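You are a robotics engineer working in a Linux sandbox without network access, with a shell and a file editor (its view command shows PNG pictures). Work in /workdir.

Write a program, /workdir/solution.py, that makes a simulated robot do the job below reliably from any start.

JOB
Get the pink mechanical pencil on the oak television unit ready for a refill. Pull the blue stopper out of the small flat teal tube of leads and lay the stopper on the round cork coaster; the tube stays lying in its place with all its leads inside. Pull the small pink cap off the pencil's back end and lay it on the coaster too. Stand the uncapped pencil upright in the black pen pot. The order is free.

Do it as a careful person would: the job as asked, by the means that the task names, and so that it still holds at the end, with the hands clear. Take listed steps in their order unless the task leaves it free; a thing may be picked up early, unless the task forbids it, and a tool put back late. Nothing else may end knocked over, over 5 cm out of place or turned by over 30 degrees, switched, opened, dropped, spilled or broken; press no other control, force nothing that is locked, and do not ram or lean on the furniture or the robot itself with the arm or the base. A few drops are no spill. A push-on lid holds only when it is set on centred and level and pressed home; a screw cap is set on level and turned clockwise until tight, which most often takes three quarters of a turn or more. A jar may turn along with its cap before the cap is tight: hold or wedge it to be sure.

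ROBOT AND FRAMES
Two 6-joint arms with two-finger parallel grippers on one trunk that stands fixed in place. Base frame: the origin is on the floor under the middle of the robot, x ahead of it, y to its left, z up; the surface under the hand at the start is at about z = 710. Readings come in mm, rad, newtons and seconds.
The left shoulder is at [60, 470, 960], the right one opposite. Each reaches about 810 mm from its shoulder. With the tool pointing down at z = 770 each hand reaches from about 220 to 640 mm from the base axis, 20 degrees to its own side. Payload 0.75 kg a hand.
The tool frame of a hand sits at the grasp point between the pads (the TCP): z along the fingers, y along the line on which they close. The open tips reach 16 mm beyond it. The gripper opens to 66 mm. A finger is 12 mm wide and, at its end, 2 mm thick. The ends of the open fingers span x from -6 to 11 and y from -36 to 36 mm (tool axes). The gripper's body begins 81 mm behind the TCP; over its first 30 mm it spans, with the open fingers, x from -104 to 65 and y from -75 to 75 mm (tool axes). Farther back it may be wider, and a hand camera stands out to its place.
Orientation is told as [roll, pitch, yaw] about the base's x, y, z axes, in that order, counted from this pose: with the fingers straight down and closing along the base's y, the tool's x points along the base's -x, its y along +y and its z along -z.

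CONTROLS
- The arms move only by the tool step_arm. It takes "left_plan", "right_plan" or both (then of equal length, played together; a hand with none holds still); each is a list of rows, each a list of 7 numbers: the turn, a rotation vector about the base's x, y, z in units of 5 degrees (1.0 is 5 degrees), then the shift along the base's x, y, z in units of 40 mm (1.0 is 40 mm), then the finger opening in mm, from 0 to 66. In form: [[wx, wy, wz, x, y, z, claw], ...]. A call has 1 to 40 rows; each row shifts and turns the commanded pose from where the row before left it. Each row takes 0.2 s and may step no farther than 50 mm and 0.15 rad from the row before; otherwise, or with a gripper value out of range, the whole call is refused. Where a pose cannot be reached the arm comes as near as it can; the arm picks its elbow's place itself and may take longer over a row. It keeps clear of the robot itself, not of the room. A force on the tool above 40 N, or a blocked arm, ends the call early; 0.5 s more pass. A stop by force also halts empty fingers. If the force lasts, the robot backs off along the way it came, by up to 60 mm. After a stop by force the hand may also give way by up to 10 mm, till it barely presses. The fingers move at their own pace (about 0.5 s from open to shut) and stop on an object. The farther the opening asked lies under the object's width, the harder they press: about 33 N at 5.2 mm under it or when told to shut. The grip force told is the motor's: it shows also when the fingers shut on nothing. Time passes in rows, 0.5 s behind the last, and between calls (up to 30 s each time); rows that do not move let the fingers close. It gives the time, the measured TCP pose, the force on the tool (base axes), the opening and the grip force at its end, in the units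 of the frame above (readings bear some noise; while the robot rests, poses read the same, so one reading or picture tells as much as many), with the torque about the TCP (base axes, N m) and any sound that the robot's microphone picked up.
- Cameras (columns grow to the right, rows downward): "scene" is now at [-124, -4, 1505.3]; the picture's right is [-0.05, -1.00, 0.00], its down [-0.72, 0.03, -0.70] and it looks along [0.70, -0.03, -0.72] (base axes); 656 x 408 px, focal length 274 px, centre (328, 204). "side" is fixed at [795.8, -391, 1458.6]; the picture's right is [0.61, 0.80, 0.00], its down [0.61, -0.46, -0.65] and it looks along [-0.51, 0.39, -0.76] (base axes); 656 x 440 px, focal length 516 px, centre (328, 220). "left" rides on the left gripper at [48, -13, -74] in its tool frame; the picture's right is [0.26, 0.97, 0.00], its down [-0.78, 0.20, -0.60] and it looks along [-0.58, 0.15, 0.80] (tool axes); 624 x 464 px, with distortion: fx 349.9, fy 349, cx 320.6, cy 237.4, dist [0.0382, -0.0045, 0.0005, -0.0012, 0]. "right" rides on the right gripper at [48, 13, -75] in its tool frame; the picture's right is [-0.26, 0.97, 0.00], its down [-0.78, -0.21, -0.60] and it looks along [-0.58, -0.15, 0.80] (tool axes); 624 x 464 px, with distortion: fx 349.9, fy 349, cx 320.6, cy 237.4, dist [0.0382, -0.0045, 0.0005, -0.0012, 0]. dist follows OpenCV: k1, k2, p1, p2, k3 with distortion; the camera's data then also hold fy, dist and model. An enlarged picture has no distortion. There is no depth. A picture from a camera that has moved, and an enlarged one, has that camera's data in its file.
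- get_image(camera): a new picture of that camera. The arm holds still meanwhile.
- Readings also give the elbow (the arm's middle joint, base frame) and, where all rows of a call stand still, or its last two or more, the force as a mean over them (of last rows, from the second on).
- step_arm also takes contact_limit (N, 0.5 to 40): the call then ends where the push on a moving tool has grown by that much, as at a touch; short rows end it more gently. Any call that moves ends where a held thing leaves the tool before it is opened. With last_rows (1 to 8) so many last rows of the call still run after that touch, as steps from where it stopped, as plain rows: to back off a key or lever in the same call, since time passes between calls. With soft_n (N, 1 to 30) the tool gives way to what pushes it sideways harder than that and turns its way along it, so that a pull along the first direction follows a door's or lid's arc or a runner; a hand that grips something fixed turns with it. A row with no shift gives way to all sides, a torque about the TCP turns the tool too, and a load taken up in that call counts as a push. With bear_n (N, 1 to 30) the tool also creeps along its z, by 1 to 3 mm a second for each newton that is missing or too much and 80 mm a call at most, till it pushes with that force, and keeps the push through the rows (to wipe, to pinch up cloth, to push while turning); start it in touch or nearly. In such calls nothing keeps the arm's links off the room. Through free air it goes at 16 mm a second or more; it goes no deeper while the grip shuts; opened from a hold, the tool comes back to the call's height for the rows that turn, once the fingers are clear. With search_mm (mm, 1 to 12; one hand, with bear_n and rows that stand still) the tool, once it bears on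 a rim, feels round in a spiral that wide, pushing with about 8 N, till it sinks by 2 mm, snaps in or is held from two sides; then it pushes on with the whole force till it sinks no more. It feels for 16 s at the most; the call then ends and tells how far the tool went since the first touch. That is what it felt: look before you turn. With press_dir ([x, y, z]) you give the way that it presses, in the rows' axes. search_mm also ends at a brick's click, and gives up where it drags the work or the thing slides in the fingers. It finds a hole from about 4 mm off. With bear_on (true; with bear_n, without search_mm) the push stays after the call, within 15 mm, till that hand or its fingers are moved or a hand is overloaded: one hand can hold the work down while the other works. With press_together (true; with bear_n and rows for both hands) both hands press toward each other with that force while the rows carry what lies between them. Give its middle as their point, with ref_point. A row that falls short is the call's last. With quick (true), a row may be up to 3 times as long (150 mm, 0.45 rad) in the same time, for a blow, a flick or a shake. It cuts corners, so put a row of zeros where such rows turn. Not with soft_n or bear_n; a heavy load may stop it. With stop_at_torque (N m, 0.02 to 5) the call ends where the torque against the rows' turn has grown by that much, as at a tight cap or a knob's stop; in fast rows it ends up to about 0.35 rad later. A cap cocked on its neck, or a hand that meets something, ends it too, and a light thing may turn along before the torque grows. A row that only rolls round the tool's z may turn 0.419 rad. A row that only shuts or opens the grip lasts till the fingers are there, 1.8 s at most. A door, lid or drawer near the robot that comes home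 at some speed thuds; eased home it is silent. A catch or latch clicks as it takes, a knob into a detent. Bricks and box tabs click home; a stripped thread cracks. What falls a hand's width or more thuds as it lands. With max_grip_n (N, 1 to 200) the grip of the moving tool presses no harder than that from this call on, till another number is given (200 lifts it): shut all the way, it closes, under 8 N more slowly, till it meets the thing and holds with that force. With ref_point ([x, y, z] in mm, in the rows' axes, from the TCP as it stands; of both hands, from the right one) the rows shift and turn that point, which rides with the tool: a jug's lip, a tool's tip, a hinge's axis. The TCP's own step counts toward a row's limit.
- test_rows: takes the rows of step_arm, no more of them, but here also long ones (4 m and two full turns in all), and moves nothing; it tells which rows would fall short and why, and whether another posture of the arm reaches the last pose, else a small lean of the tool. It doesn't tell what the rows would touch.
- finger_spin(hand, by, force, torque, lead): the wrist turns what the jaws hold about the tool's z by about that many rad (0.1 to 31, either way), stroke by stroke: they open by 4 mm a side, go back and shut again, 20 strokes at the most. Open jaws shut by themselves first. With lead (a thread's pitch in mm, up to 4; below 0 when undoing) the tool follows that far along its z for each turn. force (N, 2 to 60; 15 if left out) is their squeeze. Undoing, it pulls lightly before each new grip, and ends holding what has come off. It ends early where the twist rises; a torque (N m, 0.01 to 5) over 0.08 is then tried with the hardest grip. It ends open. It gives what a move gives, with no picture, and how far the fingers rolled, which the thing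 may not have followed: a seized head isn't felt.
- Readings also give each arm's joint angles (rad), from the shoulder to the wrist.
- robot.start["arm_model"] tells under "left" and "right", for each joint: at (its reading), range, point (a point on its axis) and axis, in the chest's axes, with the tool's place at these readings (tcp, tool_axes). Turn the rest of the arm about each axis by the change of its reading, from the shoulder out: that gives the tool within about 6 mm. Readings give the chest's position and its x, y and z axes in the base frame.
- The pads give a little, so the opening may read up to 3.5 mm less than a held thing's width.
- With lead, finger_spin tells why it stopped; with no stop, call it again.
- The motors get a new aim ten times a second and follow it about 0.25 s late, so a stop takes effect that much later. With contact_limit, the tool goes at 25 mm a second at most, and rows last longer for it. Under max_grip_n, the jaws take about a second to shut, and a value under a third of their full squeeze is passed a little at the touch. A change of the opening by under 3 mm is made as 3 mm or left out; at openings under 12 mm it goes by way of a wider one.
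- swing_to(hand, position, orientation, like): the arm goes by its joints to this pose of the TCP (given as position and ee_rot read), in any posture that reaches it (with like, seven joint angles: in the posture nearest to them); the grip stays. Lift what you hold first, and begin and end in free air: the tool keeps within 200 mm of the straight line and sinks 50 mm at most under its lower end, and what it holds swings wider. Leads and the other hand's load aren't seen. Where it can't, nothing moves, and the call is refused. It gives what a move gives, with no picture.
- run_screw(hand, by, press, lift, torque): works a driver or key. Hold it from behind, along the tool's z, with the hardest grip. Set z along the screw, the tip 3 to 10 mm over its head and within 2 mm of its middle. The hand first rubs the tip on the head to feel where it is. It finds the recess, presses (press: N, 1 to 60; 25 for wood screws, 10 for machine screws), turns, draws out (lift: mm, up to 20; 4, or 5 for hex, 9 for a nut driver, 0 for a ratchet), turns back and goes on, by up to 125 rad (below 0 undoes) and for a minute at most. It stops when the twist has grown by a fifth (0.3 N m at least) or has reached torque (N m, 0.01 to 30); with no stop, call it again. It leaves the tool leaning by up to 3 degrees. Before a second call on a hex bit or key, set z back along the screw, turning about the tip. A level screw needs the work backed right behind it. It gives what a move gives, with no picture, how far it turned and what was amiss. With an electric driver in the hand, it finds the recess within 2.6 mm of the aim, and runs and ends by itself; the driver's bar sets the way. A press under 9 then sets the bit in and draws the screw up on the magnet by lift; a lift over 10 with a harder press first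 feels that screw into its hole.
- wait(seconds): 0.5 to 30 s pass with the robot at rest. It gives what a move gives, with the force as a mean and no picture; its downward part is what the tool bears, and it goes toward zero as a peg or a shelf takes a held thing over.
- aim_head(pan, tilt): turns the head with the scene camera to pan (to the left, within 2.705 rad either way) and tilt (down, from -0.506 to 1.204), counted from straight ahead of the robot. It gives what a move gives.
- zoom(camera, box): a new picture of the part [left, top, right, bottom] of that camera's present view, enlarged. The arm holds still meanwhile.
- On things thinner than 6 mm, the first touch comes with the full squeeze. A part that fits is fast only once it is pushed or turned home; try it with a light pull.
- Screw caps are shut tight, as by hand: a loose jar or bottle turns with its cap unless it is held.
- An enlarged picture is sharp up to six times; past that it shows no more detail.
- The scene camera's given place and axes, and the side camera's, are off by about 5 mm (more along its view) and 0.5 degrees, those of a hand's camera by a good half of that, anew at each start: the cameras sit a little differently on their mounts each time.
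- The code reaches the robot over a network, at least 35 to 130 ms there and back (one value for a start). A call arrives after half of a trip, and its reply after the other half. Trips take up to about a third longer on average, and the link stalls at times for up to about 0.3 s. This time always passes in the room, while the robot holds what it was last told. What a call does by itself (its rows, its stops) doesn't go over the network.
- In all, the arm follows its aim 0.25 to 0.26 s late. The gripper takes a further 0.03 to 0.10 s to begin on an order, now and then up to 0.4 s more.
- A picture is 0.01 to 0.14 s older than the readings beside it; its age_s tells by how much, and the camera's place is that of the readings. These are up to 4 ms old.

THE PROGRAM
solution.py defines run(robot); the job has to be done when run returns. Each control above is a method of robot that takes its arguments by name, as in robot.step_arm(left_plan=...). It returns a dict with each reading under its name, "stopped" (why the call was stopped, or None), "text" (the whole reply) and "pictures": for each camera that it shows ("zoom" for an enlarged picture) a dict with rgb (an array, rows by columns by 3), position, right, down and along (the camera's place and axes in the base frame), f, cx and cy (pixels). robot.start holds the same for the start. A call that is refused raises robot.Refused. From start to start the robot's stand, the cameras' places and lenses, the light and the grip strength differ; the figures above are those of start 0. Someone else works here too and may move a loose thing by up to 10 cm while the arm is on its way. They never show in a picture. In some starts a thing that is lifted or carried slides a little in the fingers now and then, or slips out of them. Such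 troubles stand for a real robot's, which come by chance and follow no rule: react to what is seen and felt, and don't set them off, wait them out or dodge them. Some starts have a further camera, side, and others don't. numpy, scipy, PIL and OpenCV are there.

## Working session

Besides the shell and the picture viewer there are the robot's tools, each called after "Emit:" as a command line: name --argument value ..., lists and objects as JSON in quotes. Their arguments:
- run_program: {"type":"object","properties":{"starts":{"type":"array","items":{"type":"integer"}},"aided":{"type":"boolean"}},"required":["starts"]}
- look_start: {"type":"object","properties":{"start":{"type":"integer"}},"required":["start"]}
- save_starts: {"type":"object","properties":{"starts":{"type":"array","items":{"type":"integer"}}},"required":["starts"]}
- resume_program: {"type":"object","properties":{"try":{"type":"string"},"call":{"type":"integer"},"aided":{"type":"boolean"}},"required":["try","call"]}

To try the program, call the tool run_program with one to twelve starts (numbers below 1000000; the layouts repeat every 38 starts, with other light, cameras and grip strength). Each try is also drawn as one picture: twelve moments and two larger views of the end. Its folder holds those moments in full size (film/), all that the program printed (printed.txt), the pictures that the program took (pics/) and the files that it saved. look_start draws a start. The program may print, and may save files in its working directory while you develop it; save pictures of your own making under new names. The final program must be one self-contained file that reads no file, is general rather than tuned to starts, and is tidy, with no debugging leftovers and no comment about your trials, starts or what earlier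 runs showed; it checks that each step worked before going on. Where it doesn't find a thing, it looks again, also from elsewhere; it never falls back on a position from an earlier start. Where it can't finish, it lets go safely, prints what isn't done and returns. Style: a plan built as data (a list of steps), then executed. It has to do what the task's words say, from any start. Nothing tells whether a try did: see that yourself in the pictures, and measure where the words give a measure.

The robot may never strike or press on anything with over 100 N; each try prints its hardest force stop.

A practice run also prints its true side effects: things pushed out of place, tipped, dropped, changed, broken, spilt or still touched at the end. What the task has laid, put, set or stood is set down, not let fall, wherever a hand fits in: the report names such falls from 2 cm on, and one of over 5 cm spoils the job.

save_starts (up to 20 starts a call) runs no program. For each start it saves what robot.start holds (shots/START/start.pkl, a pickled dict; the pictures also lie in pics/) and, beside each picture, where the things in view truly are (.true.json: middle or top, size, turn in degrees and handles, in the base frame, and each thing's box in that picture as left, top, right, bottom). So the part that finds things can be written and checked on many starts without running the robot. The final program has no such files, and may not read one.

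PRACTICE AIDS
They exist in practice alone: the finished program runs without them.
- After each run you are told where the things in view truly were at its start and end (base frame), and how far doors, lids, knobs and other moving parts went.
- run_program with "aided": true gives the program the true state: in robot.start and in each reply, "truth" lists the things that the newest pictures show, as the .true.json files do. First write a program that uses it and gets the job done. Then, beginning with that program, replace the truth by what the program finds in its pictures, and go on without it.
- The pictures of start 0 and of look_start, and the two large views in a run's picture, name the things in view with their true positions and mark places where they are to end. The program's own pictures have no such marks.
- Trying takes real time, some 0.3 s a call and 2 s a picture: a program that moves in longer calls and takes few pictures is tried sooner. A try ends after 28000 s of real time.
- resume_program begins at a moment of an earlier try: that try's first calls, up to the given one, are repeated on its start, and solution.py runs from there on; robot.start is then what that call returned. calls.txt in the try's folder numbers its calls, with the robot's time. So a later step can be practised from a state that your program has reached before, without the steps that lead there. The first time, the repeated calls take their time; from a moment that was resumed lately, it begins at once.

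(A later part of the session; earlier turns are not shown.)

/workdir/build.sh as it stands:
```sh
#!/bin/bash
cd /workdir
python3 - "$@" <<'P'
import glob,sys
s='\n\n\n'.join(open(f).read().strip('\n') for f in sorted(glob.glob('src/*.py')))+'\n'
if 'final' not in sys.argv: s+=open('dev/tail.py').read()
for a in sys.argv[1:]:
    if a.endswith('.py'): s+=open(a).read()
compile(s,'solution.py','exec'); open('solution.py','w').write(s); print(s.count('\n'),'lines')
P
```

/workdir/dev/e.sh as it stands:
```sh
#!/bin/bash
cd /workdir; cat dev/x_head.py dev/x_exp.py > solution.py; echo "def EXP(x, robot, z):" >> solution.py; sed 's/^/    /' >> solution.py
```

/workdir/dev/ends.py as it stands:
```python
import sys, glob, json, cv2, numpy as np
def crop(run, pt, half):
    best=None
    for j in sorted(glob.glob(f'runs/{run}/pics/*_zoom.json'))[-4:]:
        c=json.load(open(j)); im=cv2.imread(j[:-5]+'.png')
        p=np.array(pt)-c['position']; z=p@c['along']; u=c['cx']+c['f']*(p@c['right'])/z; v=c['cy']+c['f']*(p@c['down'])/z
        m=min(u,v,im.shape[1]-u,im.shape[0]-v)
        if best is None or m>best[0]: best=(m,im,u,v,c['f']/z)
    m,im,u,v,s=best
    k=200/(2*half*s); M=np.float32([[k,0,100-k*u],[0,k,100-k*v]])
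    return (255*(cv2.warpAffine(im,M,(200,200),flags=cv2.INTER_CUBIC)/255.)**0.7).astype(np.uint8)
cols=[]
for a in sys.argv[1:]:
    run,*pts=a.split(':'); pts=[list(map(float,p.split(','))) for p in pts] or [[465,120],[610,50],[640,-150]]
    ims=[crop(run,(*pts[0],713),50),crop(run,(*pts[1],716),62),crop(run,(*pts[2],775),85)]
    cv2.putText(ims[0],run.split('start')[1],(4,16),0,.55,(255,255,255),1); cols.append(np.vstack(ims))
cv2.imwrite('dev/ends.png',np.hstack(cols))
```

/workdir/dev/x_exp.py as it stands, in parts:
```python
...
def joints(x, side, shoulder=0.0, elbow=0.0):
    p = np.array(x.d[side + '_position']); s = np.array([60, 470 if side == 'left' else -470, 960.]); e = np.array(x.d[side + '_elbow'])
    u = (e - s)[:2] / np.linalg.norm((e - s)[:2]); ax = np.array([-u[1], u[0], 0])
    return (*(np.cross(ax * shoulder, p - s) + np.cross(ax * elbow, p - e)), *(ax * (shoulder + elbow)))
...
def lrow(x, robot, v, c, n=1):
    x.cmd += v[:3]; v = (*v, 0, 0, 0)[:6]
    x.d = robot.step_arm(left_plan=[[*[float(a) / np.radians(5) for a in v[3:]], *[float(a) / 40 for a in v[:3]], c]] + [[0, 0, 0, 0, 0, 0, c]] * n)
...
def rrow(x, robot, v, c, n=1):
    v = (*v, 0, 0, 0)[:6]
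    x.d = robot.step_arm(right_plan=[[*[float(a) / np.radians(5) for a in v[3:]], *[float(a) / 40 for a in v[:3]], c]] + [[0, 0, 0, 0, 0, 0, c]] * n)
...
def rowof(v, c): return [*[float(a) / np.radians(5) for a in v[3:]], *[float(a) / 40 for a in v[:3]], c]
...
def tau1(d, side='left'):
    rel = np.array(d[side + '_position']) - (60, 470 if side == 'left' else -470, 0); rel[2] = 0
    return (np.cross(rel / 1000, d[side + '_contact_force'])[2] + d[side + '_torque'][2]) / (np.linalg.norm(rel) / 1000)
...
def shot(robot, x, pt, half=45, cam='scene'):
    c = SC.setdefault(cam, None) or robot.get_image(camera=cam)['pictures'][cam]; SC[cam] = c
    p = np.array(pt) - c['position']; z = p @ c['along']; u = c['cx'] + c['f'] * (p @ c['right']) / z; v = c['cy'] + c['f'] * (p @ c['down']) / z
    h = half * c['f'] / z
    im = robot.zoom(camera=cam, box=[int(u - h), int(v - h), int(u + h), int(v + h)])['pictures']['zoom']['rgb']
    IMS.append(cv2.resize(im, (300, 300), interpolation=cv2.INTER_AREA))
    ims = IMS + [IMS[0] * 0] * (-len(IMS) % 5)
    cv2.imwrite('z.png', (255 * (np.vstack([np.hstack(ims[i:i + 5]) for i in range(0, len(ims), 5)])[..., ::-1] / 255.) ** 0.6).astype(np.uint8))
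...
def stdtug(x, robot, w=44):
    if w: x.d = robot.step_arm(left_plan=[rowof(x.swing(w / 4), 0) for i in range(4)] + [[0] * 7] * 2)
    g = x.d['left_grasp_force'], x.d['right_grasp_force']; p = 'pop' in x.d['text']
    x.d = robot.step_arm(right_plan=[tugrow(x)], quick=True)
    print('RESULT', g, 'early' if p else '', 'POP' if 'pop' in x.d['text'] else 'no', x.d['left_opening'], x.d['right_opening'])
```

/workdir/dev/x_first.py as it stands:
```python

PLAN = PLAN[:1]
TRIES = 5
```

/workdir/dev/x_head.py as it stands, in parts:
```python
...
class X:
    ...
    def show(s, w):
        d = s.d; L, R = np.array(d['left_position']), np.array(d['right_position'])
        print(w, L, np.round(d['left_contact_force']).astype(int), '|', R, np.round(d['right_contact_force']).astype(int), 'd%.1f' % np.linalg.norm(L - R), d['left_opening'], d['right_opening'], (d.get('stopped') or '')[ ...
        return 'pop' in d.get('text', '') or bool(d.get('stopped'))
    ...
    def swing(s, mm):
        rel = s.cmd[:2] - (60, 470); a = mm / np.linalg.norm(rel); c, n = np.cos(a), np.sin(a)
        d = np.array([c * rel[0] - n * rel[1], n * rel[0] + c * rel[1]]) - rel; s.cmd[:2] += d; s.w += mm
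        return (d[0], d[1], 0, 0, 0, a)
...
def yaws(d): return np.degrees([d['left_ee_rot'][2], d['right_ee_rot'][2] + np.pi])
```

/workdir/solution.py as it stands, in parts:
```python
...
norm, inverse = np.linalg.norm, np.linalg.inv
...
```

Emit:
resume_program --try "039_start58" --call 96

```text
start 58: the program ran to its end; ended at 162 s after 6 calls; force stops 0; side effects: lead tube was pushed out of place; lead tube is still touched; picture: runs/116_start58/film.png
truly, at the start (base frame, mm): lead tube middle [415.0, 120.0, 713.0], turned -90.0 degrees; pink pencil button middle [469.0, -129.0, 715.0], slid to -0.0 (shut 0.0, open 3.0); mechanical pencil middle [470.0, -61.0, 716.0], turned 0.0 degrees; pen pot middle [590.0, -150.0, 759.0], turned -90.0 degrees; lead tube cap middle [380.0, 120.0, 713.0], turned -90.0 degrees; fine pencil lead middle [414.0, 119.0, 712.0], turned -90.0 degrees; fine pencil lead middle [416.0, 118.0, 712.0], turned -90.0 degrees; coaster middle [560.0, 50.0, 713.0], turned -90.0 degrees
truly, at the end (base frame, mm): lead tube middle [447.0, 146.0, 714.0], turned -45.0 degrees; mechanical pencil middle [470.0, -61.0, 716.0], turned 0.0 degrees; pen pot middle [590.0, -150.0, 759.0], turned -90.0 degrees; lead tube cap middle [423.0, 122.0, 713.0], turned -45.0 degrees; coaster middle [560.0, 50.0, 713.0], turned -90.0 degrees; paper sheet middle [730.0, -55.0, 710.0], its own corners [[621.0, 91.0, 710.0], [628.0, -206.0, 710.0], [838.0, -200.0, 710.0], [831.0, 97.0, 710.0]], 100% lying open
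truly, parts that move: pink pencil button slides from 0 (shut) to 3 (open) mm: -0 at the start, -0 to -0 on the way, -0 at the end
start [443.6 139.1 721.6] [1 0 1] | [377.6  94.  723.4] [ 0 -3  0] d80.0 11.1 10.8  
[40.4 44. ]
RESULT (21.2, 15.0)  no 11.1 0.0
```

Emit:
resume_program --try "039_start60" --call 100

```text
start 60: the program ran to its end; ended at 163 s after 6 calls; force stops 0; side effects: lead tube was pushed out of place; lead tube is still touched; picture: runs/117_start60/film.png
truly, at the start (base frame, mm): lead tube middle [515.0, 120.0, 713.0], turned -90.0 degrees; pink pencil button middle [569.0, -129.0, 715.0], slid to -0.0 (shut 0.0, open 3.0); mechanical pencil middle [570.0, -61.0, 716.0], turned 0.0 degrees; pen pot middle [690.0, -150.0, 759.0], turned -90.0 degrees; lead tube cap middle [480.0, 120.0, 713.0], turned -90.0 degrees
truly, at the end (base frame, mm): lead tube middle [432.0, 106.0, 713.0], turned -41.0 degrees; mechanical pencil middle [570.0, -61.0, 716.0], turned 0.0 degrees; pen pot middle [690.0, -150.0, 759.0], turned -90.0 degrees; lead tube cap middle [409.0, 81.0, 714.0], turned -41.0 degrees; coaster middle [660.0, 50.0, 713.0], turned -90.0 degrees; book middle [492.0, 120.0, 487.0], turned -90.0 degrees; book middle [492.0, 84.0, 487.0], turned -90.0 degrees; book middle [492.0, 48.0, 487.0], turned -90.0 degrees; book middle [492.0, 12.0, 487.0], turned -90.0 degrees; book middle [492.0, -24.0, 487.0], turned -90.0 degrees; notebook middle [503.0, 289.0, 402.0], turned -90.0 degrees; notebook middle [501.0, 290.0, 389.0], turned -89.0 degrees; notebook middle [502.0, 290.0, 376.0], turned -91.0 degrees; paper sheet middle [830.0, -54.0, 710.0], its own corners [[721.0, 91.0, 710.0], [729.0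, -206.0, 710.0], [938.0, -200.0, 710.0], [931.0, 97.0, 710.0]], 100% lying open; wood door middle [342.0, -249.0, 373.0], turned to 0.0 degrees (shut 0.0, open 100.0)
truly, parts that move: pink pencil button slides from 0 (shut) to 3 (open) mm: -0 at the start, -0 to -0 on the way, -0 at the end; wood door turns from 0 (shut) to 100 (open) degrees: 0 at the start, 0 to 0 on the way, 0 at the end
start [438.7 109.8 726.2] [1 1 3] | [373.   62.5 728.8] [2 9 1] d81.0 11.2 11.2  
[46.6 41.4]
RESULT (25.7, 25.4)  no 11.2 0.0
```

```bash
cd /workdir && ./build.sh final && diff solution.py dev/final_v2.py && echo "final_v2 in place"; ls runs | tail -3
```

```text
1260 lines
final_v2 in place
115_start42
116_start58
117_start60
```

```bash
cd /workdir && cat >> dev/x_exp.py <<'E'
def apart(x): return np.linalg.norm((np.array(x.d['right_position']) - x.d['left_position'])[:2])
def lag(x):
    a = lambda p: np.arctan2(p[1] - 470, p[0] - 60); return (a(x.cmd) - a(x.d['left_position'])) * np.linalg.norm(x.cmd[:2] - (60, 470))
def lgo(x, robot, mm, lc=0): x.d = robot.step_arm(left_plan=[rowof(x.swing(mm), lc)] + [[0] * 6 + [lc]] * 2)
def reseat(x, robot, target, lc=0):
    for i in range(25):
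        e = target - apart(x)
        if abs(e) < .5: break
        lgo(x, robot, np.clip(e * .7, -8, 8) + .5 * np.sign(e), lc)
def hold(x, robot, name, lc=0, first=24, step=2):
    lgo(x, robot, first - lag(x), lc); d0 = apart(x); top = 0; ds = []
    for i in range(35):
        lgo(x, robot, step, lc); top = max(top, lag(x)); ds.append(apart(x) - d0)
        if ds[-1] > 2.5 or x.d['stopped'] or 'pop' in x.d['text']: break
    print(name, 'lag %.1f' % top, 'd0 %.1f' % d0, np.array(ds[-4:]), 'g', x.d['left_grasp_force'], x.d['right_grasp_force'], 'o', x.d['left_opening'], x.d['right_opening'], np.round(yaws(x.d)), (x.d['stopped'] or '')[17:70], 'POP' if 'pop' in x.d['text'] else '')
    if x.d['stopped']: x.cmd = np.array(x.d['left_position'], float)
    else: lgo(x, robot, -lag(x), lc)
E
dev/e.sh <<'E'
D = apart(x); yaw = 0
for pos, sk in ((0, 0), (0, 0), (-2, 0), (2, 0), (0, 10), (0, 20), (0, -10), (0, -20)):
    rrow(x, robot, (0, 0, 0), 20, 3)
    n = int(abs(sk - yaw) / 6) + 1
    for i in range(n): rrow(x, robot, (0, 0, 0, 0, 0, np.radians(sk - yaw) / n), 20, 0)
    yaw = sk; reseat(x, robot, D + pos); x.d = robot.step_arm(right_plan=[[0] * 7] * 9, max_grip_n=13)
    hold(x, robot, (pos, sk)) if x.d['right_opening'] > 5 else print('missed')
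E
sed -i 's/def lgo(x, robot, mm, lc=0): .*/def lgo(x, robot, mm, lc=0): x.d = robot.step_arm(left_plan=[rowof(x.swing(mm \/ 2), lc) for i in range(2)] + [[0] * 6 + [lc]])/' dev/x_exp.py solution.py
```

```text
(no output)
```

Emit:
resume_program --try "084_start66" --call 100

```text
start 66: the program ran to its end; ended at 299 s after 102 calls; force stops 0; side effects: lead tube was pushed out of place; lead tube is still touched; lead tube/cap is still touched; picture: runs/118_start66/film.png
truly, at the start (base frame, mm): lead tube middle [465.0, 120.0, 713.0], turned -90.0 degrees; pink pencil button middle [519.0, -129.0, 715.0], slid to -0.0 (shut 0.0, open 3.0); mechanical pencil middle [520.0, -61.0, 716.0], turned 0.0 degrees; pen pot middle [640.0, -150.0, 759.0], turned -90.0 degrees; lead tube cap middle [430.0, 120.0, 713.0], turned -90.0 degrees; fine pencil lead middle [466.0, 118.0, 712.0], turned -90.0 degrees; coaster middle [610.0, 50.0, 713.0], turned -90.0 degrees
truly, at the end (base frame, mm): lead tube middle [452.0, 103.0, 716.0], turned -47.0 degrees; pink pencil button middle [519.0, -129.0, 715.0], slid to -0.0 (shut 0.0, open 3.0); mechanical pencil middle [520.0, -61.0, 716.0], turned 0.0 degrees; pen pot middle [640.0, -150.0, 759.0], turned -90.0 degrees; lead tube cap middle [427.0, 80.0, 714.0], turned -47.0 degrees; fine pencil lead middle [451.0, 105.0, 715.0], turned -47.0 degrees; fine pencil lead middle [454.0, 102.0, 715.0], turned -47.0 degrees; fine pencil lead middle [452.0, 103.0, 714.0], turned -47.0 degrees; fine pencil lead middle [450.0, 100.0, 714.0], turned -47.0 degrees; fine pencil lead middle [452.0, 101.0, 714.0], turned -47.0 degrees; fine pencil lead middle [449.0, 102.0, 714.0], turned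 -47.0 degrees; coaster middle [610.0, 50.0, 713.0], turned -90.0 degrees; book middle [442.0, 84.0, 487.0], turned -90.0 degrees; book middle [442.0, 120.0, 487.0], turned -90.0 degrees; book middle [442.0, 48.0, 487.0], turned -90.0 degrees; book middle [442.0, 12.0, 487.0], turned -90.0 degrees
truly, parts that move: pink pencil button slides from 0 (shut) to 3 (open) mm: -0 at the start, -0 to -0 on the way, -0 at the end
start [478.1 130.6 728.7] [-2  2  3] | [417.   71.3 723.4] [ -5 -10   4] d85.3 11.2 11.0  
[45.2 40.5]
(0, 0) lag 35.4 d0 85.6 [ 0.5  0.6  0.8 29.7] g 22.0 17.2 o 11.2 0.0 [49. 40.] (right hand): the held thing left the tool; the comma 
(0, 0) lag 27.0 d0 85.0 [ 0.   0.1  0.1 27.2] g 21.8 7.0 o 11.2 0.0 [49. 41.] (right hand): the held thing left the tool; the comma 
(-2, 0) lag 30.9 d0 83.0 [ 0.6  1.   0.9 34.8] g 21.6 7.5 o 11.2 0.0 [50. 40.] (right hand): the held thing left the tool; the comma 
missed
(0, 10) lag 5.3 d0 105.5 [0.1 3. ] g 22.0 0.1 o 11.2 0.7 [49. 50.]  
(0, 20) lag 20.8 d0 91.3 [0.1 0.1 0.2 2.9] g 22.0 13.0 o 11.2 11.2 [49. 54.]  
missed
missed
```

```bash
cd /workdir && cat >> dev/x_exp.py <<'E'
def hold(x, robot, name, lc=0, first=20, step=1.5):
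    lgo(x, robot, first - lag(x), lc); d0 = apart(x); top = 0; ds = []; T = []; g = None
    for i in range(45):
        g = x.d['left_grasp_force'], x.d['right_grasp_force'], x.d['left_opening'], x.d['right_opening']
        lgo(x, robot, step, lc); top = max(top, lag(x)); ds.append(apart(x) - d0); T.append(-tau1(x.d))
        if ds[-1] > 2.5 or x.d['stopped'] or 'pop' in x.d['text']: break
    print(name, 'lag %.1f' % top, 'T %.1f' % np.mean(T[-4:-1]), 'd0 %.1f' % d0, np.array(ds[-4:]), g, np.round(yaws(x.d)), (x.d['stopped'] or '')[17:50], 'POP' if 'pop' in x.d['text'] else '')
    if not x.d['stopped']: lgo(x, robot, -lag(x), lc)
    return x.d['stopped']
def weak(x, robot, side, n=13): x.d = robot.step_arm(**{side + '_plan': [[0] * 7] * 9}, max_grip_n=n)
E
dev/e.sh <<'E'
D = apart(x)
for k in range(2):
    lrow(x, robot, (0, 0, 0), 18, 3); reseat(x, robot, D - 14, 18); weak(x, robot, 'left'); hold(x, robot, 'left on tube')
lrow(x, robot, (0, 0, 0), 18, 3); reseat(x, robot, D, 18); weak(x, robot, 'left', 200)
for k, pos in enumerate((-22, -22, -8, -4, -2)):
    rrow(x, robot, (0, 0, 0), 20, 3); reseat(x, robot, D + pos); weak(x, robot, 'right')
    if hold(x, robot, 'right at %d' % pos): break
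E
```

```text
(no output)
```

Emit:
resume_program --try "084_start66" --call 100

```text
start 66: the program ran to its end; ended at 384 s after 179 calls; force stops 0; side effects: lead tube is still touched; picture: runs/119_start66/film.png
truly, at the start (base frame, mm): lead tube middle [465.0, 120.0, 713.0], turned -90.0 degrees; pink pencil button middle [519.0, -129.0, 715.0], slid to -0.0 (shut 0.0, open 3.0); mechanical pencil middle [520.0, -61.0, 716.0], turned 0.0 degrees; pen pot middle [640.0, -150.0, 759.0], turned -90.0 degrees; lead tube cap middle [430.0, 120.0, 713.0], turned -90.0 degrees; fine pencil lead middle [466.0, 118.0, 712.0], turned -90.0 degrees; coaster middle [610.0, 50.0, 713.0], turned -90.0 degrees
truly, at the end (base frame, mm): lead tube middle [466.0, 122.0, 717.0], turned -45.0 degrees; pink pencil button middle [519.0, -129.0, 715.0], slid to -0.0 (shut 0.0, open 3.0); mechanical pencil middle [520.0, -61.0, 716.0], turned 0.0 degrees; pen pot middle [640.0, -150.0, 759.0], turned -90.0 degrees; lead tube cap middle [442.0, 98.0, 720.0], turned -45.0 degrees; fine pencil lead middle [465.0, 123.0, 716.0], turned -45.0 degrees; fine pencil lead middle [468.0, 120.0, 716.0], turned -44.0 degrees; fine pencil lead middle [465.0, 121.0, 716.0], turned -45.0 degrees; fine pencil lead middle [466.0, 119.0, 716.0], turned -44.0 degrees; fine pencil lead middle [463.0, 120.0, 716.0], turned -45.0 degrees; fine pencil lead middle [463.0, 118.0, 716.0], turned -45.0 degrees; coaster middle [610.0, 50.0, 713.0], turned -90.0 degrees; book middle [442.0, 120.0, 487.0], turned -90.0 degrees; book middle [442.0, 84.0, 487.0], turned -90.0 degrees; book middle [442.0, 48.0, 487.0], turned -90.0 degrees; book middle [442.0,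 12.0, 487.0], turned -90.0 degrees
truly, parts that move: pink pencil button slides from 0 (shut) to 3 (open) mm: -0 at the start, -0 to -0 on the way, -0 at the end
start [478.1 130.6 728.7] [-2  2  3] | [417.   71.3 723.4] [ -5 -10   4] d85.3 11.2 11.0  
[45.2 40.5]
left on tube lag 39.1 T 15.9 d0 73.2 [1.  1.1 2.  5.3] (13.1, 21.9, 11.2, 11.0) [47. 40.]  
left on tube lag 38.9 T 16.2 d0 68.0 [1.2 0.9 1.3 6.4] (13.2, 22.0, 11.2, 11.0) [46. 40.]  
right at -22 lag 39.2 T 15.0 d0 63.1 [ 1.3  1.4  1.7 12.4] (21.9, 13.3, 11.2, 11.2) [46. 41.]  
right at -22 lag 25.2 T 13.1 d0 63.6 [-0.1  0.1  1.   2.8] (21.4, 13.2, 11.2, 11.2) [45. 40.]  
right at -8 lag 31.6 T 11.6 d0 80.0 [-0.1  0.   0.  10.2] (21.6, 12.9, 11.2, 11.4) [48. 41.]
```

```bash
cd /workdir && cat >> dev/x_exp.py <<'E'
def lgoto(x, robot, forward, up, c, p0, u):
    goal = p0 + forward * u + (0, 0, up); n = np.array([-u[1], u[0], 0])
    for i in range(40):
        e = goal - x.d['left_position']
        if abs(e @ u) < 2 and abs(e @ n) < 1 and abs(e[2]) < 1.5: break
        lrow(x, robot, (e @ u) * u * .7 / max(1, abs(e @ u) / 8) + (e @ n) * n * .3 + (0, 0, np.clip(e[2] * .6, -4, 4)), c, 1)
def lpress(x, robot, forward, force):
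    p0 = np.array(x.d['left_position']); u = np.array(x.d['right_position']) - p0; u[2] = 0; u /= np.linalg.norm(u); n = np.array([-u[1], u[0], 0])
    lrow(x, robot, (0, 0, 0), 22, 3); lgoto(x, robot, forward, 11, 22, p0, u); lrow(x, robot, (0, 0, 0), 0, 4); F = np.zeros(3)
    r = p0 - (60, 470, 0); r[2] = 0; r /= np.linalg.norm(r)
    for i in range(25):
        lrow(x, robot, joints(x, 'left', .009, np.clip(.004 - F @ r * .0006, -.004, .012) if i else 0), 0, 1); m = np.array(x.d['left_position']) - p0; F = np.array(x.d['left_contact_force'])
        if F[2] > force or x.d['stopped']: break
    print(i, '%.1f %.1f %.1f F%.0f,%.0f' % (m @ u, m @ n, m[2], F @ r, F[2])); x.show('pressed')
E
dev/e.sh <<'E'
lpress(x, robot, 14, 27); shot(robot, x, x.d['left_position']); stdtug(x, robot, 30); x.show('end')
E
```

```text
(no output)
```

Emit:
resume_program --try "039_start55" --call 94

```text
start 55: the program ran to its end; ended at 167 s after 27 calls; force stops 0; side effects: lead tube was pushed out of place; lead tube/cap is still touched; picture: runs/120_start55/film.png
truly, at the start (base frame, mm): lead tube middle [465.0, 170.0, 713.0], turned -90.0 degrees; pink pencil button middle [519.0, -79.0, 715.0], slid to -0.0 (shut 0.0, open 3.0); mechanical pencil middle [520.0, -11.0, 716.0], turned 0.0 degrees; pen pot middle [640.0, -100.0, 759.0], turned -90.0 degrees; lead tube cap middle [430.0, 170.0, 713.0], turned -90.0 degrees; coaster middle [610.0, 100.0, 713.0], turned -90.0 degrees
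truly, at the end (base frame, mm): lead tube middle [347.0, 33.0, 725.0], turned -46.0 degrees; pink pencil button middle [519.0, -79.0, 715.0], slid to -0.0 (shut 0.0, open 3.0); mechanical pencil middle [520.0, -11.0, 716.0], turned 0.0 degrees; pen pot middle [640.0, -100.0, 759.0], turned -90.0 degrees; lead tube cap middle [323.0, 9.0, 730.0], turned -46.0 degrees; fine pencil lead middle [348.0, 35.0, 723.0], turned -44.0 degrees; fine pencil lead middle [349.0, 34.0, 723.0], turned -45.0 degrees; fine pencil lead middle [348.0, 35.0, 723.0], turned -44.0 degrees; fine pencil lead middle [350.0, 33.0, 723.0], turned -45.0 degrees; fine pencil lead middle [347.0, 36.0, 723.0], turned -45.0 degrees; fine pencil lead middle [347.0, 36.0, 723.0], turned -45.0 degrees; coaster middle [610.0, 100.0, 713.0], turned -90.0 degrees; book middle [442.0, 170.0, 487.0], turned -90.0 degrees; book middle [442.0, 134.0, 487.0], turned -90.0 degrees; book middle [442.0, 98.0, 487.0], turned -90.0 degrees; book middle [442.0, 62.0, 487.0], turned -90.0 degrees
truly, parts that move: pink pencil button slides from 0 (shut) to 3 (open) mm: -0 at the start, -0 to -0 on the way, -0 at the end; wood door turns from 0 (shut) to 100 (open) degrees: 0 at the start, 0 to 0 on the way, 0 at the end
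start [456.3 152.5 724.8] [0 0 1] | [391.1  98.6 723.7] [ 0 -1 -1] d84.6 11.2 10.9  
[43.8 50.9]
12 15.2 -10.1 -1.4 F-4,28
pressed [438.1 150.6 723.4] [-2  4 28] | [390.8  98.8 724.3] [ 0 -1  0] d70.2 0.0 10.9  
RESULT (23.2, 29.7)  no 0.0 10.9
end [438.7 151.8 722.9] [ -5 -14  26] | [313.1   6.1 742.1] [ 8 16 -9] d193.3 0.0 10.9
```

Emit:
resume_program --try "084_start66" --call 100

```text
start 66: the program ran to its end; ended at 191 s after 35 calls; force stops 0; side effects: lead tube was pushed out of place; lead tube/cap is still touched; picture: runs/121_start66/film.png
truly, at the start (base frame, mm): lead tube middle [465.0, 120.0, 713.0], turned -90.0 degrees; pink pencil button middle [519.0, -129.0, 715.0], slid to -0.0 (shut 0.0, open 3.0); mechanical pencil middle [520.0, -61.0, 716.0], turned 0.0 degrees; pen pot middle [640.0, -150.0, 759.0], turned -90.0 degrees; lead tube cap middle [430.0, 120.0, 713.0], turned -90.0 degrees; fine pencil lead middle [466.0, 118.0, 712.0], turned -90.0 degrees; coaster middle [610.0, 50.0, 713.0], turned -90.0 degrees
truly, at the end (base frame, mm): lead tube middle [372.0, 7.0, 722.0], turned -50.0 degrees; pink pencil button middle [519.0, -129.0, 715.0], slid to -0.0 (shut 0.0, open 3.0); mechanical pencil middle [520.0, -61.0, 716.0], turned 0.0 degrees; pen pot middle [640.0, -150.0, 759.0], turned -90.0 degrees; lead tube cap middle [346.0, -15.0, 725.0], turned -50.0 degrees; fine pencil lead middle [371.0, 7.0, 724.0], turned -48.0 degrees; fine pencil lead middle [371.0, 8.0, 724.0], turned -48.0 degrees; fine pencil lead middle [373.0, 7.0, 724.0], turned -48.0 degrees; fine pencil lead middle [373.0, 9.0, 724.0], turned -49.0 degrees; fine pencil lead middle [375.0, 7.0, 724.0], turned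 -48.0 degrees; fine pencil lead middle [372.0, 10.0, 724.0], turned -49.0 degrees; coaster middle [610.0, 50.0, 713.0], turned -90.0 degrees; book middle [442.0, 120.0, 487.0], turned -90.0 degrees; book middle [442.0, 84.0, 487.0], turned -90.0 degrees; book middle [442.0, 48.0, 487.0], turned -90.0 degrees; book middle [442.0, 12.0, 487.0], turned -90.0 degrees
truly, parts that move: pink pencil button slides from 0 (shut) to 3 (open) mm: -0 at the start, -0 to -0 on the way, -0 at the end
start [478.1 130.6 728.7] [-2  2  3] | [417.   71.3 723.4] [ -5 -10   4] d85.3 11.2 11.0  
[45.2 40.5]
9 14.8 -5.2 6.0 F8,27
pressed [463.9 124.  734.7] [ 8 -2 27] | [417.3  71.7 723.2] [1 3 2] d71.0 0.0 11.0  
RESULT (16.2, 21.6)  no 0.0 11.0
end [467.6 134.4 728.8] [-1 -8 24] | [338.6 -26.4 738.1] [ 8 17 -9] d206.4 0.0 11.0
```

```bash
cd /workdir && ./build.sh final && diff solution.py dev/final_v2.py && echo ok; awk 'length > 120' solution.py | wc -l
```

```text
1260 lines
ok
0
```

Emit:
run_program --starts '[76,77,78,79,80,81]'

```text
start 76: the program ran to its end; ended at 775 s after 474 calls; force stops 0; side effects: none; picture: runs/122_start76/film.png
truly, at the start (base frame, mm): lead tube middle [415.0, 120.0, 713.0], turned -90.0 degrees; pink pencil button middle [469.0, -129.0, 715.0], slid to -0.0 (shut 0.0, open 3.0); mechanical pencil middle [470.0, -61.0, 716.0], turned 0.0 degrees; pen pot middle [590.0, -150.0, 759.0], turned -90.0 degrees; pencil cap middle [469.0, -133.0, 715.0], turned 0.0 degrees; lead tube cap middle [380.0, 120.0, 713.0], turned -90.0 degrees; fine pencil lead middle [414.0, 119.0, 712.0], turned -90.0 degrees; fine pencil lead middle [416.0, 118.0, 712.0], turned -90.0 degrees; coaster middle [560.0, 50.0, 713.0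], turned -90.0 degrees
truly, at the end (base frame, mm): lead tube middle [414.0, 120.0, 713.0], turned -90.0 degrees; pink pencil button middle [556.0, -140.0, 841.0], slid to -0.0 (shut 0.0, open 3.0); mechanical pencil middle [566.0, -142.0, 774.0], turned 52.0 degrees; pen pot middle [590.0, -150.0, 759.0], turned -90.0 degrees
truly, parts that move: pink pencil button slides from 0 (shut) to 3 (open) mm: -0 at the start, -0 to -0 on the way, -0 at the end
Done.

start 77: the program ran to its end; ended at 785 s after 482 calls; force stops 0; side effects: none; picture: runs/122_start77/film.png
truly, at the start (base frame, mm): lead tube middle [465.0, 170.0, 713.0], turned -90.0 degrees; pink pencil button middle [519.0, -79.0, 715.0], slid to -0.0 (shut 0.0, open 3.0); mechanical pencil middle [520.0, -11.0, 716.0], turned 0.0 degrees; pen pot middle [640.0, -100.0, 759.0], turned -90.0 degrees; lead tube cap middle [430.0, 170.0, 713.0], turned -90.0 degrees; pencil cap middle [519.0, -83.0, 715.0], turned 0.0 degrees; coaster middle [610.0, 100.0, 713.0], turned -90.0 degrees
truly, at the end (base frame, mm): lead tube middle [464.0, 168.0, 713.0], turned -91.0 degrees; pink pencil button middle [607.0, -98.0, 842.0], slid to -0.0 (shut 0.0, open 3.0); mechanical pencil middle [614.0, -98.0, 774.0], turned 112.0 degrees; pen pot middle [641.0, -100.0, 759.0], turned -90.0 degrees
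truly, parts that move: pink pencil button slides from 0 (shut) to 3 (open) mm: -0 at the start, -0 to -0 on the way, -0 at the end; wood door turns from 0 (shut) to 100 (open) degrees: 0 at the start, 0 to 0 on the way, 0 at the end
Done.

start 78: the program ran to its end; ended at 835 s after 538 calls; force stops 0; side effects: none; picture: runs/122_start78/film.png
truly, at the start (base frame, mm): lead tube middle [515.0, 120.0, 713.0], turned -90.0 degrees; pink pencil button middle [569.0, -129.0, 715.0], slid to -0.0 (shut 0.0, open 3.0); mechanical pencil middle [570.0, -61.0, 716.0], turned 0.0 degrees; pen pot middle [690.0, -150.0, 759.0], turned -90.0 degrees; lead tube cap middle [480.0, 120.0, 713.0], turned -90.0 degrees; coaster middle [660.0, 50.0, 713.0], turned -90.0 degrees
truly, at the end (base frame, mm): lead tube middle [516.0, 119.0, 713.0], turned -91.0 degrees; pink pencil button middle [653.0, -152.0, 841.0], slid to -0.0 (shut 0.0, open 3.0); mechanical pencil middle [663.0, -148.0, 774.0], turned 61.0 degrees; pen pot middle [690.0, -150.0, 759.0], turned -90.0 degrees
truly, parts that move: pink pencil button slides from 0 (shut) to 3 (open) mm: -0 at the start, -0 to -0 on the way, -0 at the end; wood door turns from 0 (shut) to 100 (open) degrees: 0 at the start, 0 to 0 on the way, 0 at the end
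Done.

start 79: the program ran to its end; ended at 914 s after 546 calls; force stops 4, the hardest at 40 N; side effects: none; picture: runs/122_start79/film.png
truly, at the start (base frame, mm): lead tube middle [465.0, 120.0, 713.0], turned -90.0 degrees; pink pencil button middle [519.0, -129.0, 715.0], slid to -0.0 (shut 0.0, open 3.0); mechanical pencil middle [520.0, -61.0, 716.0], turned 0.0 degrees; pen pot middle [640.0, -150.0, 759.0], turned -90.0 degrees; lead tube cap middle [430.0, 120.0, 713.0], turned -90.0 degrees; fine pencil lead middle [466.0, 118.0, 712.0], turned -90.0 degrees; coaster middle [610.0, 50.0, 713.0], turned -90.0 degrees
truly, at the end (base frame, mm): lead tube middle [463.0, 119.0, 713.0], turned -90.0 degrees; pink pencil button middle [604.0, -151.0, 842.0], slid to -0.0 (shut 0.0, open 3.0); mechanical pencil middle [612.0, -151.0, 774.0], turned 109.0 degrees; pen pot middle [640.0, -150.0, 759.0], turned -90.0 degrees
truly, parts that move: pink pencil button slides from 0 (shut) to 3 (open) mm: -0 at the start, -0 to -0 on the way, -0 at the end; wood door turns from 0 (shut) to 100 (open) degrees: 0 at the start, 0 to 0 on the way, 0 at the end
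Trying to pull the stopper out of the tube: stopped in row 5 (right hand): the force on the tool passed its limit at 40 N (the readings are from after the stop); the commanded pose is now the measured one
Done.

start 80: the program ran to its end; ended at 708 s after 438 calls; force stops 0; side effects: none; picture: runs/122_start80/film.png
truly, at the start (base frame, mm): lead tube middle [415.0, 120.0, 713.0], turned -90.0 degrees; pink pencil button middle [469.0, -129.0, 715.0], slid to -0.0 (shut 0.0, open 3.0); mechanical pencil middle [470.0, -61.0, 716.0], turned 0.0 degrees; pen pot middle [590.0, -150.0, 759.0], turned -90.0 degrees; lead tube cap middle [380.0, 120.0, 713.0], turned -90.0 degrees; fine pencil lead middle [416.0, 118.0, 712.0], turned -90.0 degrees; coaster middle [560.0, 50.0, 713.0], turned -90.0 degrees; pencil cap middle [469.0, -133.0, 715.0], turned 0.0 degrees
truly, at the end (base frame, mm): lead tube middle [413.0, 118.0, 713.0], turned -91.0 degrees; pink pencil button middle [558.0, -141.0, 842.0], slid to -0.0 (shut 0.0, open 3.0); mechanical pencil middle [567.0, -143.0, 774.0], turned 48.0 degrees; pen pot middle [592.0, -150.0, 759.0], turned -90.0 degrees
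truly, parts that move: pink pencil button slides from 0 (shut) to 3 (open) mm: -0 at the start, -0 to -0 on the way, -0 at the end
Done.

start 81: the program ran to its end; ended at 692 s after 434 calls; force stops 0; side effects: none; picture: runs/122_start81/film.png
truly, at the start (base frame, mm): lead tube middle [465.0, 170.0, 713.0], turned -90.0 degrees; pink pencil button middle [519.0, -79.0, 715.0], slid to -0.0 (shut 0.0, open 3.0); mechanical pencil middle [520.0, -11.0, 716.0], turned 0.0 degrees; pen pot middle [640.0, -100.0, 759.0], turned -90.0 degrees; lead tube cap middle [430.0, 170.0, 713.0], turned -90.0 degrees; fine pencil lead middle [464.0, 169.0, 712.0], turned -90.0 degrees; fine pencil lead middle [466.0, 168.0, 712.0], turned -90.0 degrees
truly, at the end (base frame, mm): lead tube middle [464.0, 169.0, 713.0], turned -90.0 degrees; pink pencil button middle [604.0, -101.0, 841.0], slid to -0.0 (shut 0.0, open 3.0); mechanical pencil middle [614.0, -98.0, 774.0], turned 66.0 degrees; pen pot middle [641.0, -100.0, 759.0], turned -90.0 degrees
truly, parts that move: pink pencil button slides from 0 (shut) to 3 (open) mm: -0 at the start, -0 to -0 on the way, -0 at the end; wood door turns from 0 (shut) to 100 (open) degrees: 0 at the start, 0 to 0 on the way, 0 at the end
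Done.
```

```bash
cd /workdir && A=":465,120:610,50:640,-150"; B=":415,120:560,50:590,-150"; C=":465,170:610,100:640,-100"; D=":515,120:660,50:690,-150"; python3 dev/ends.py 122_start76$B 122_start77$C 122_start78$D 122_start79$A 122_start80$B 122_start81$C
```

```text
(no output)
```

View /workdir/dev/ends.png

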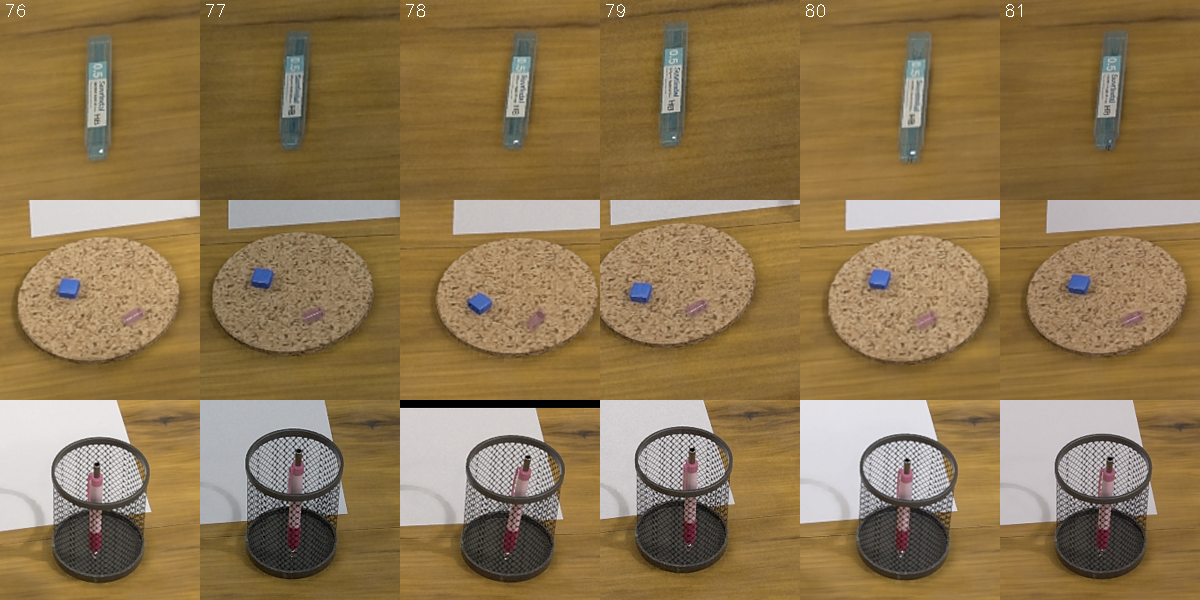

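View /workdir/runs/122_start79/film.png

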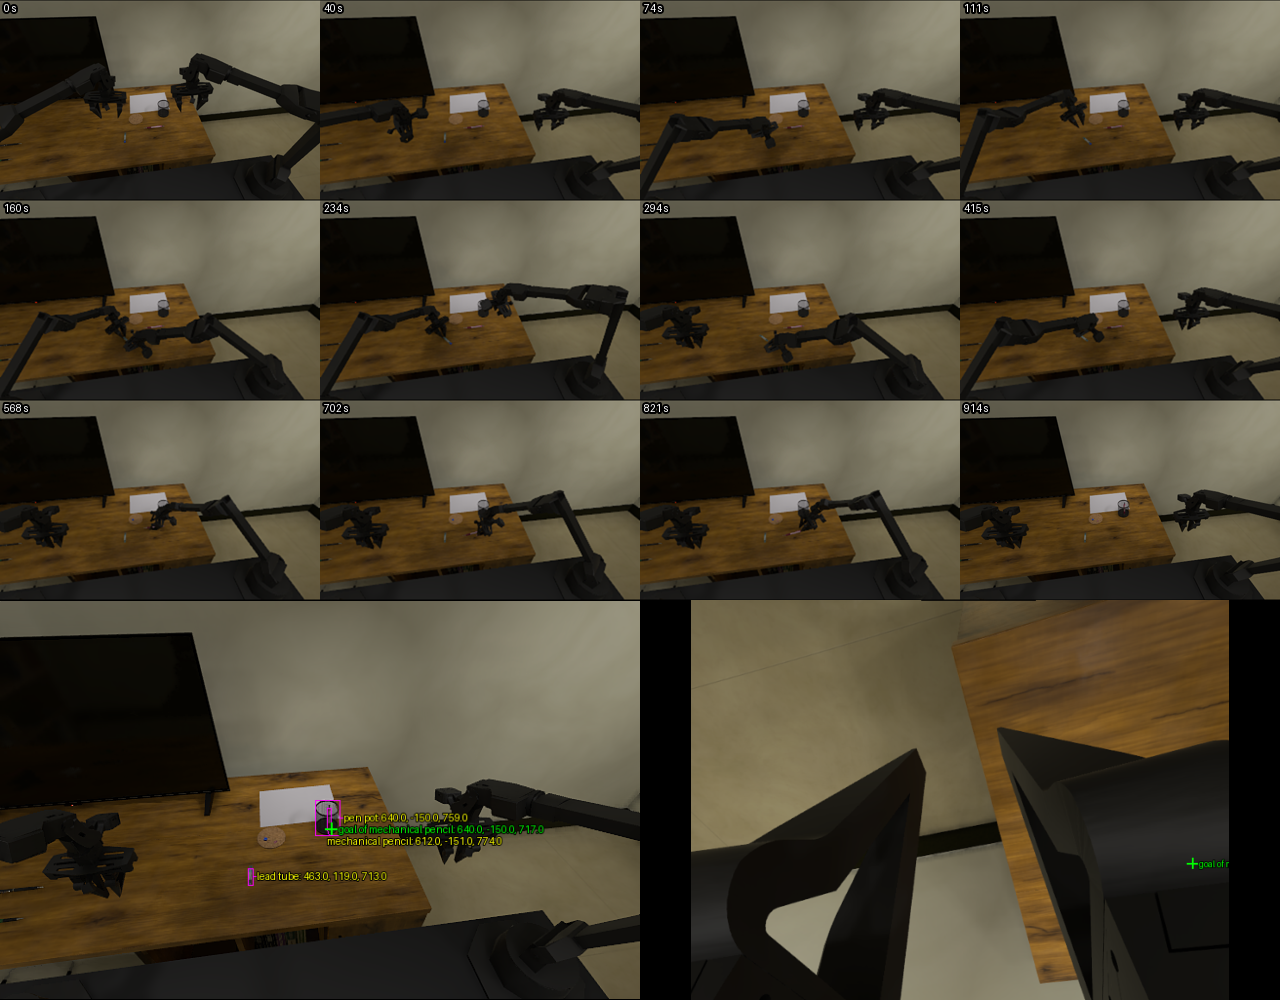

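```bash
cd /workdir && printf '\nPLAN = PLAN[:1]\n' > dev/x_first.py && ./build.sh dev/x_first.py
```

```text
1335 lines
```

Emit:
run_program --starts '[79]' --aided true

```text
start 79: the program ran to its end; ended at 352 s after 215 calls; force stops 0; side effects: none; picture: runs/123_start79/film.png
truly, at the start (base frame, mm): lead tube middle [465.0, 120.0, 713.0], turned -90.0 degrees; pink pencil button middle [519.0, -129.0, 715.0], slid to -0.0 (shut 0.0, open 3.0); mechanical pencil middle [520.0, -61.0, 716.0], turned 0.0 degrees; pen pot middle [640.0, -150.0, 759.0], turned -90.0 degrees; lead tube cap middle [430.0, 120.0, 713.0], turned -90.0 degrees; fine pencil lead middle [466.0, 118.0, 712.0], turned -90.0 degrees; coaster middle [610.0, 50.0, 713.0], turned -90.0 degrees
truly, at the end (base frame, mm): lead tube middle [456.0, 130.0, 713.0], turned -46.0 degrees; pink pencil button middle [519.0, -129.0, 715.0], slid to -0.0 (shut 0.0, open 3.0); mechanical pencil middle [520.0, -61.0, 716.0], turned 0.0 degrees; pen pot middle [640.0, -150.0, 759.0], turned -90.0 degrees; fine pencil lead middle [455.0, 132.0, 712.0], turned -46.0 degrees; fine pencil lead middle [453.0, 129.0, 712.0], turned -46.0 degrees; fine pencil lead middle [456.0, 130.0, 712.0], turned -46.0 degrees; fine pencil lead middle [454.0, 127.0, 712.0], turned -46.0 degrees; fine pencil lead middle [456.0, 128.0, 712.0], turned -46.0 degrees; fine pencil lead middle [458.0, 129.0, 712.0], turned -46.0 degrees; lead tube cap middle [404.0, 65.0, 713.0], turned -60.0 degrees; pencil cap middle [519.0, -133.0, 715.0], turned 0.0 degrees
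truly, parts that move: pink pencil button slides from 0 (shut) to 3 (open) mm: -0 at the start, -0 to -0 on the way, -0 at the end
Trying to pull the stopper out of the tube: the fingers can't be lined up on the lead tube
Done.
```

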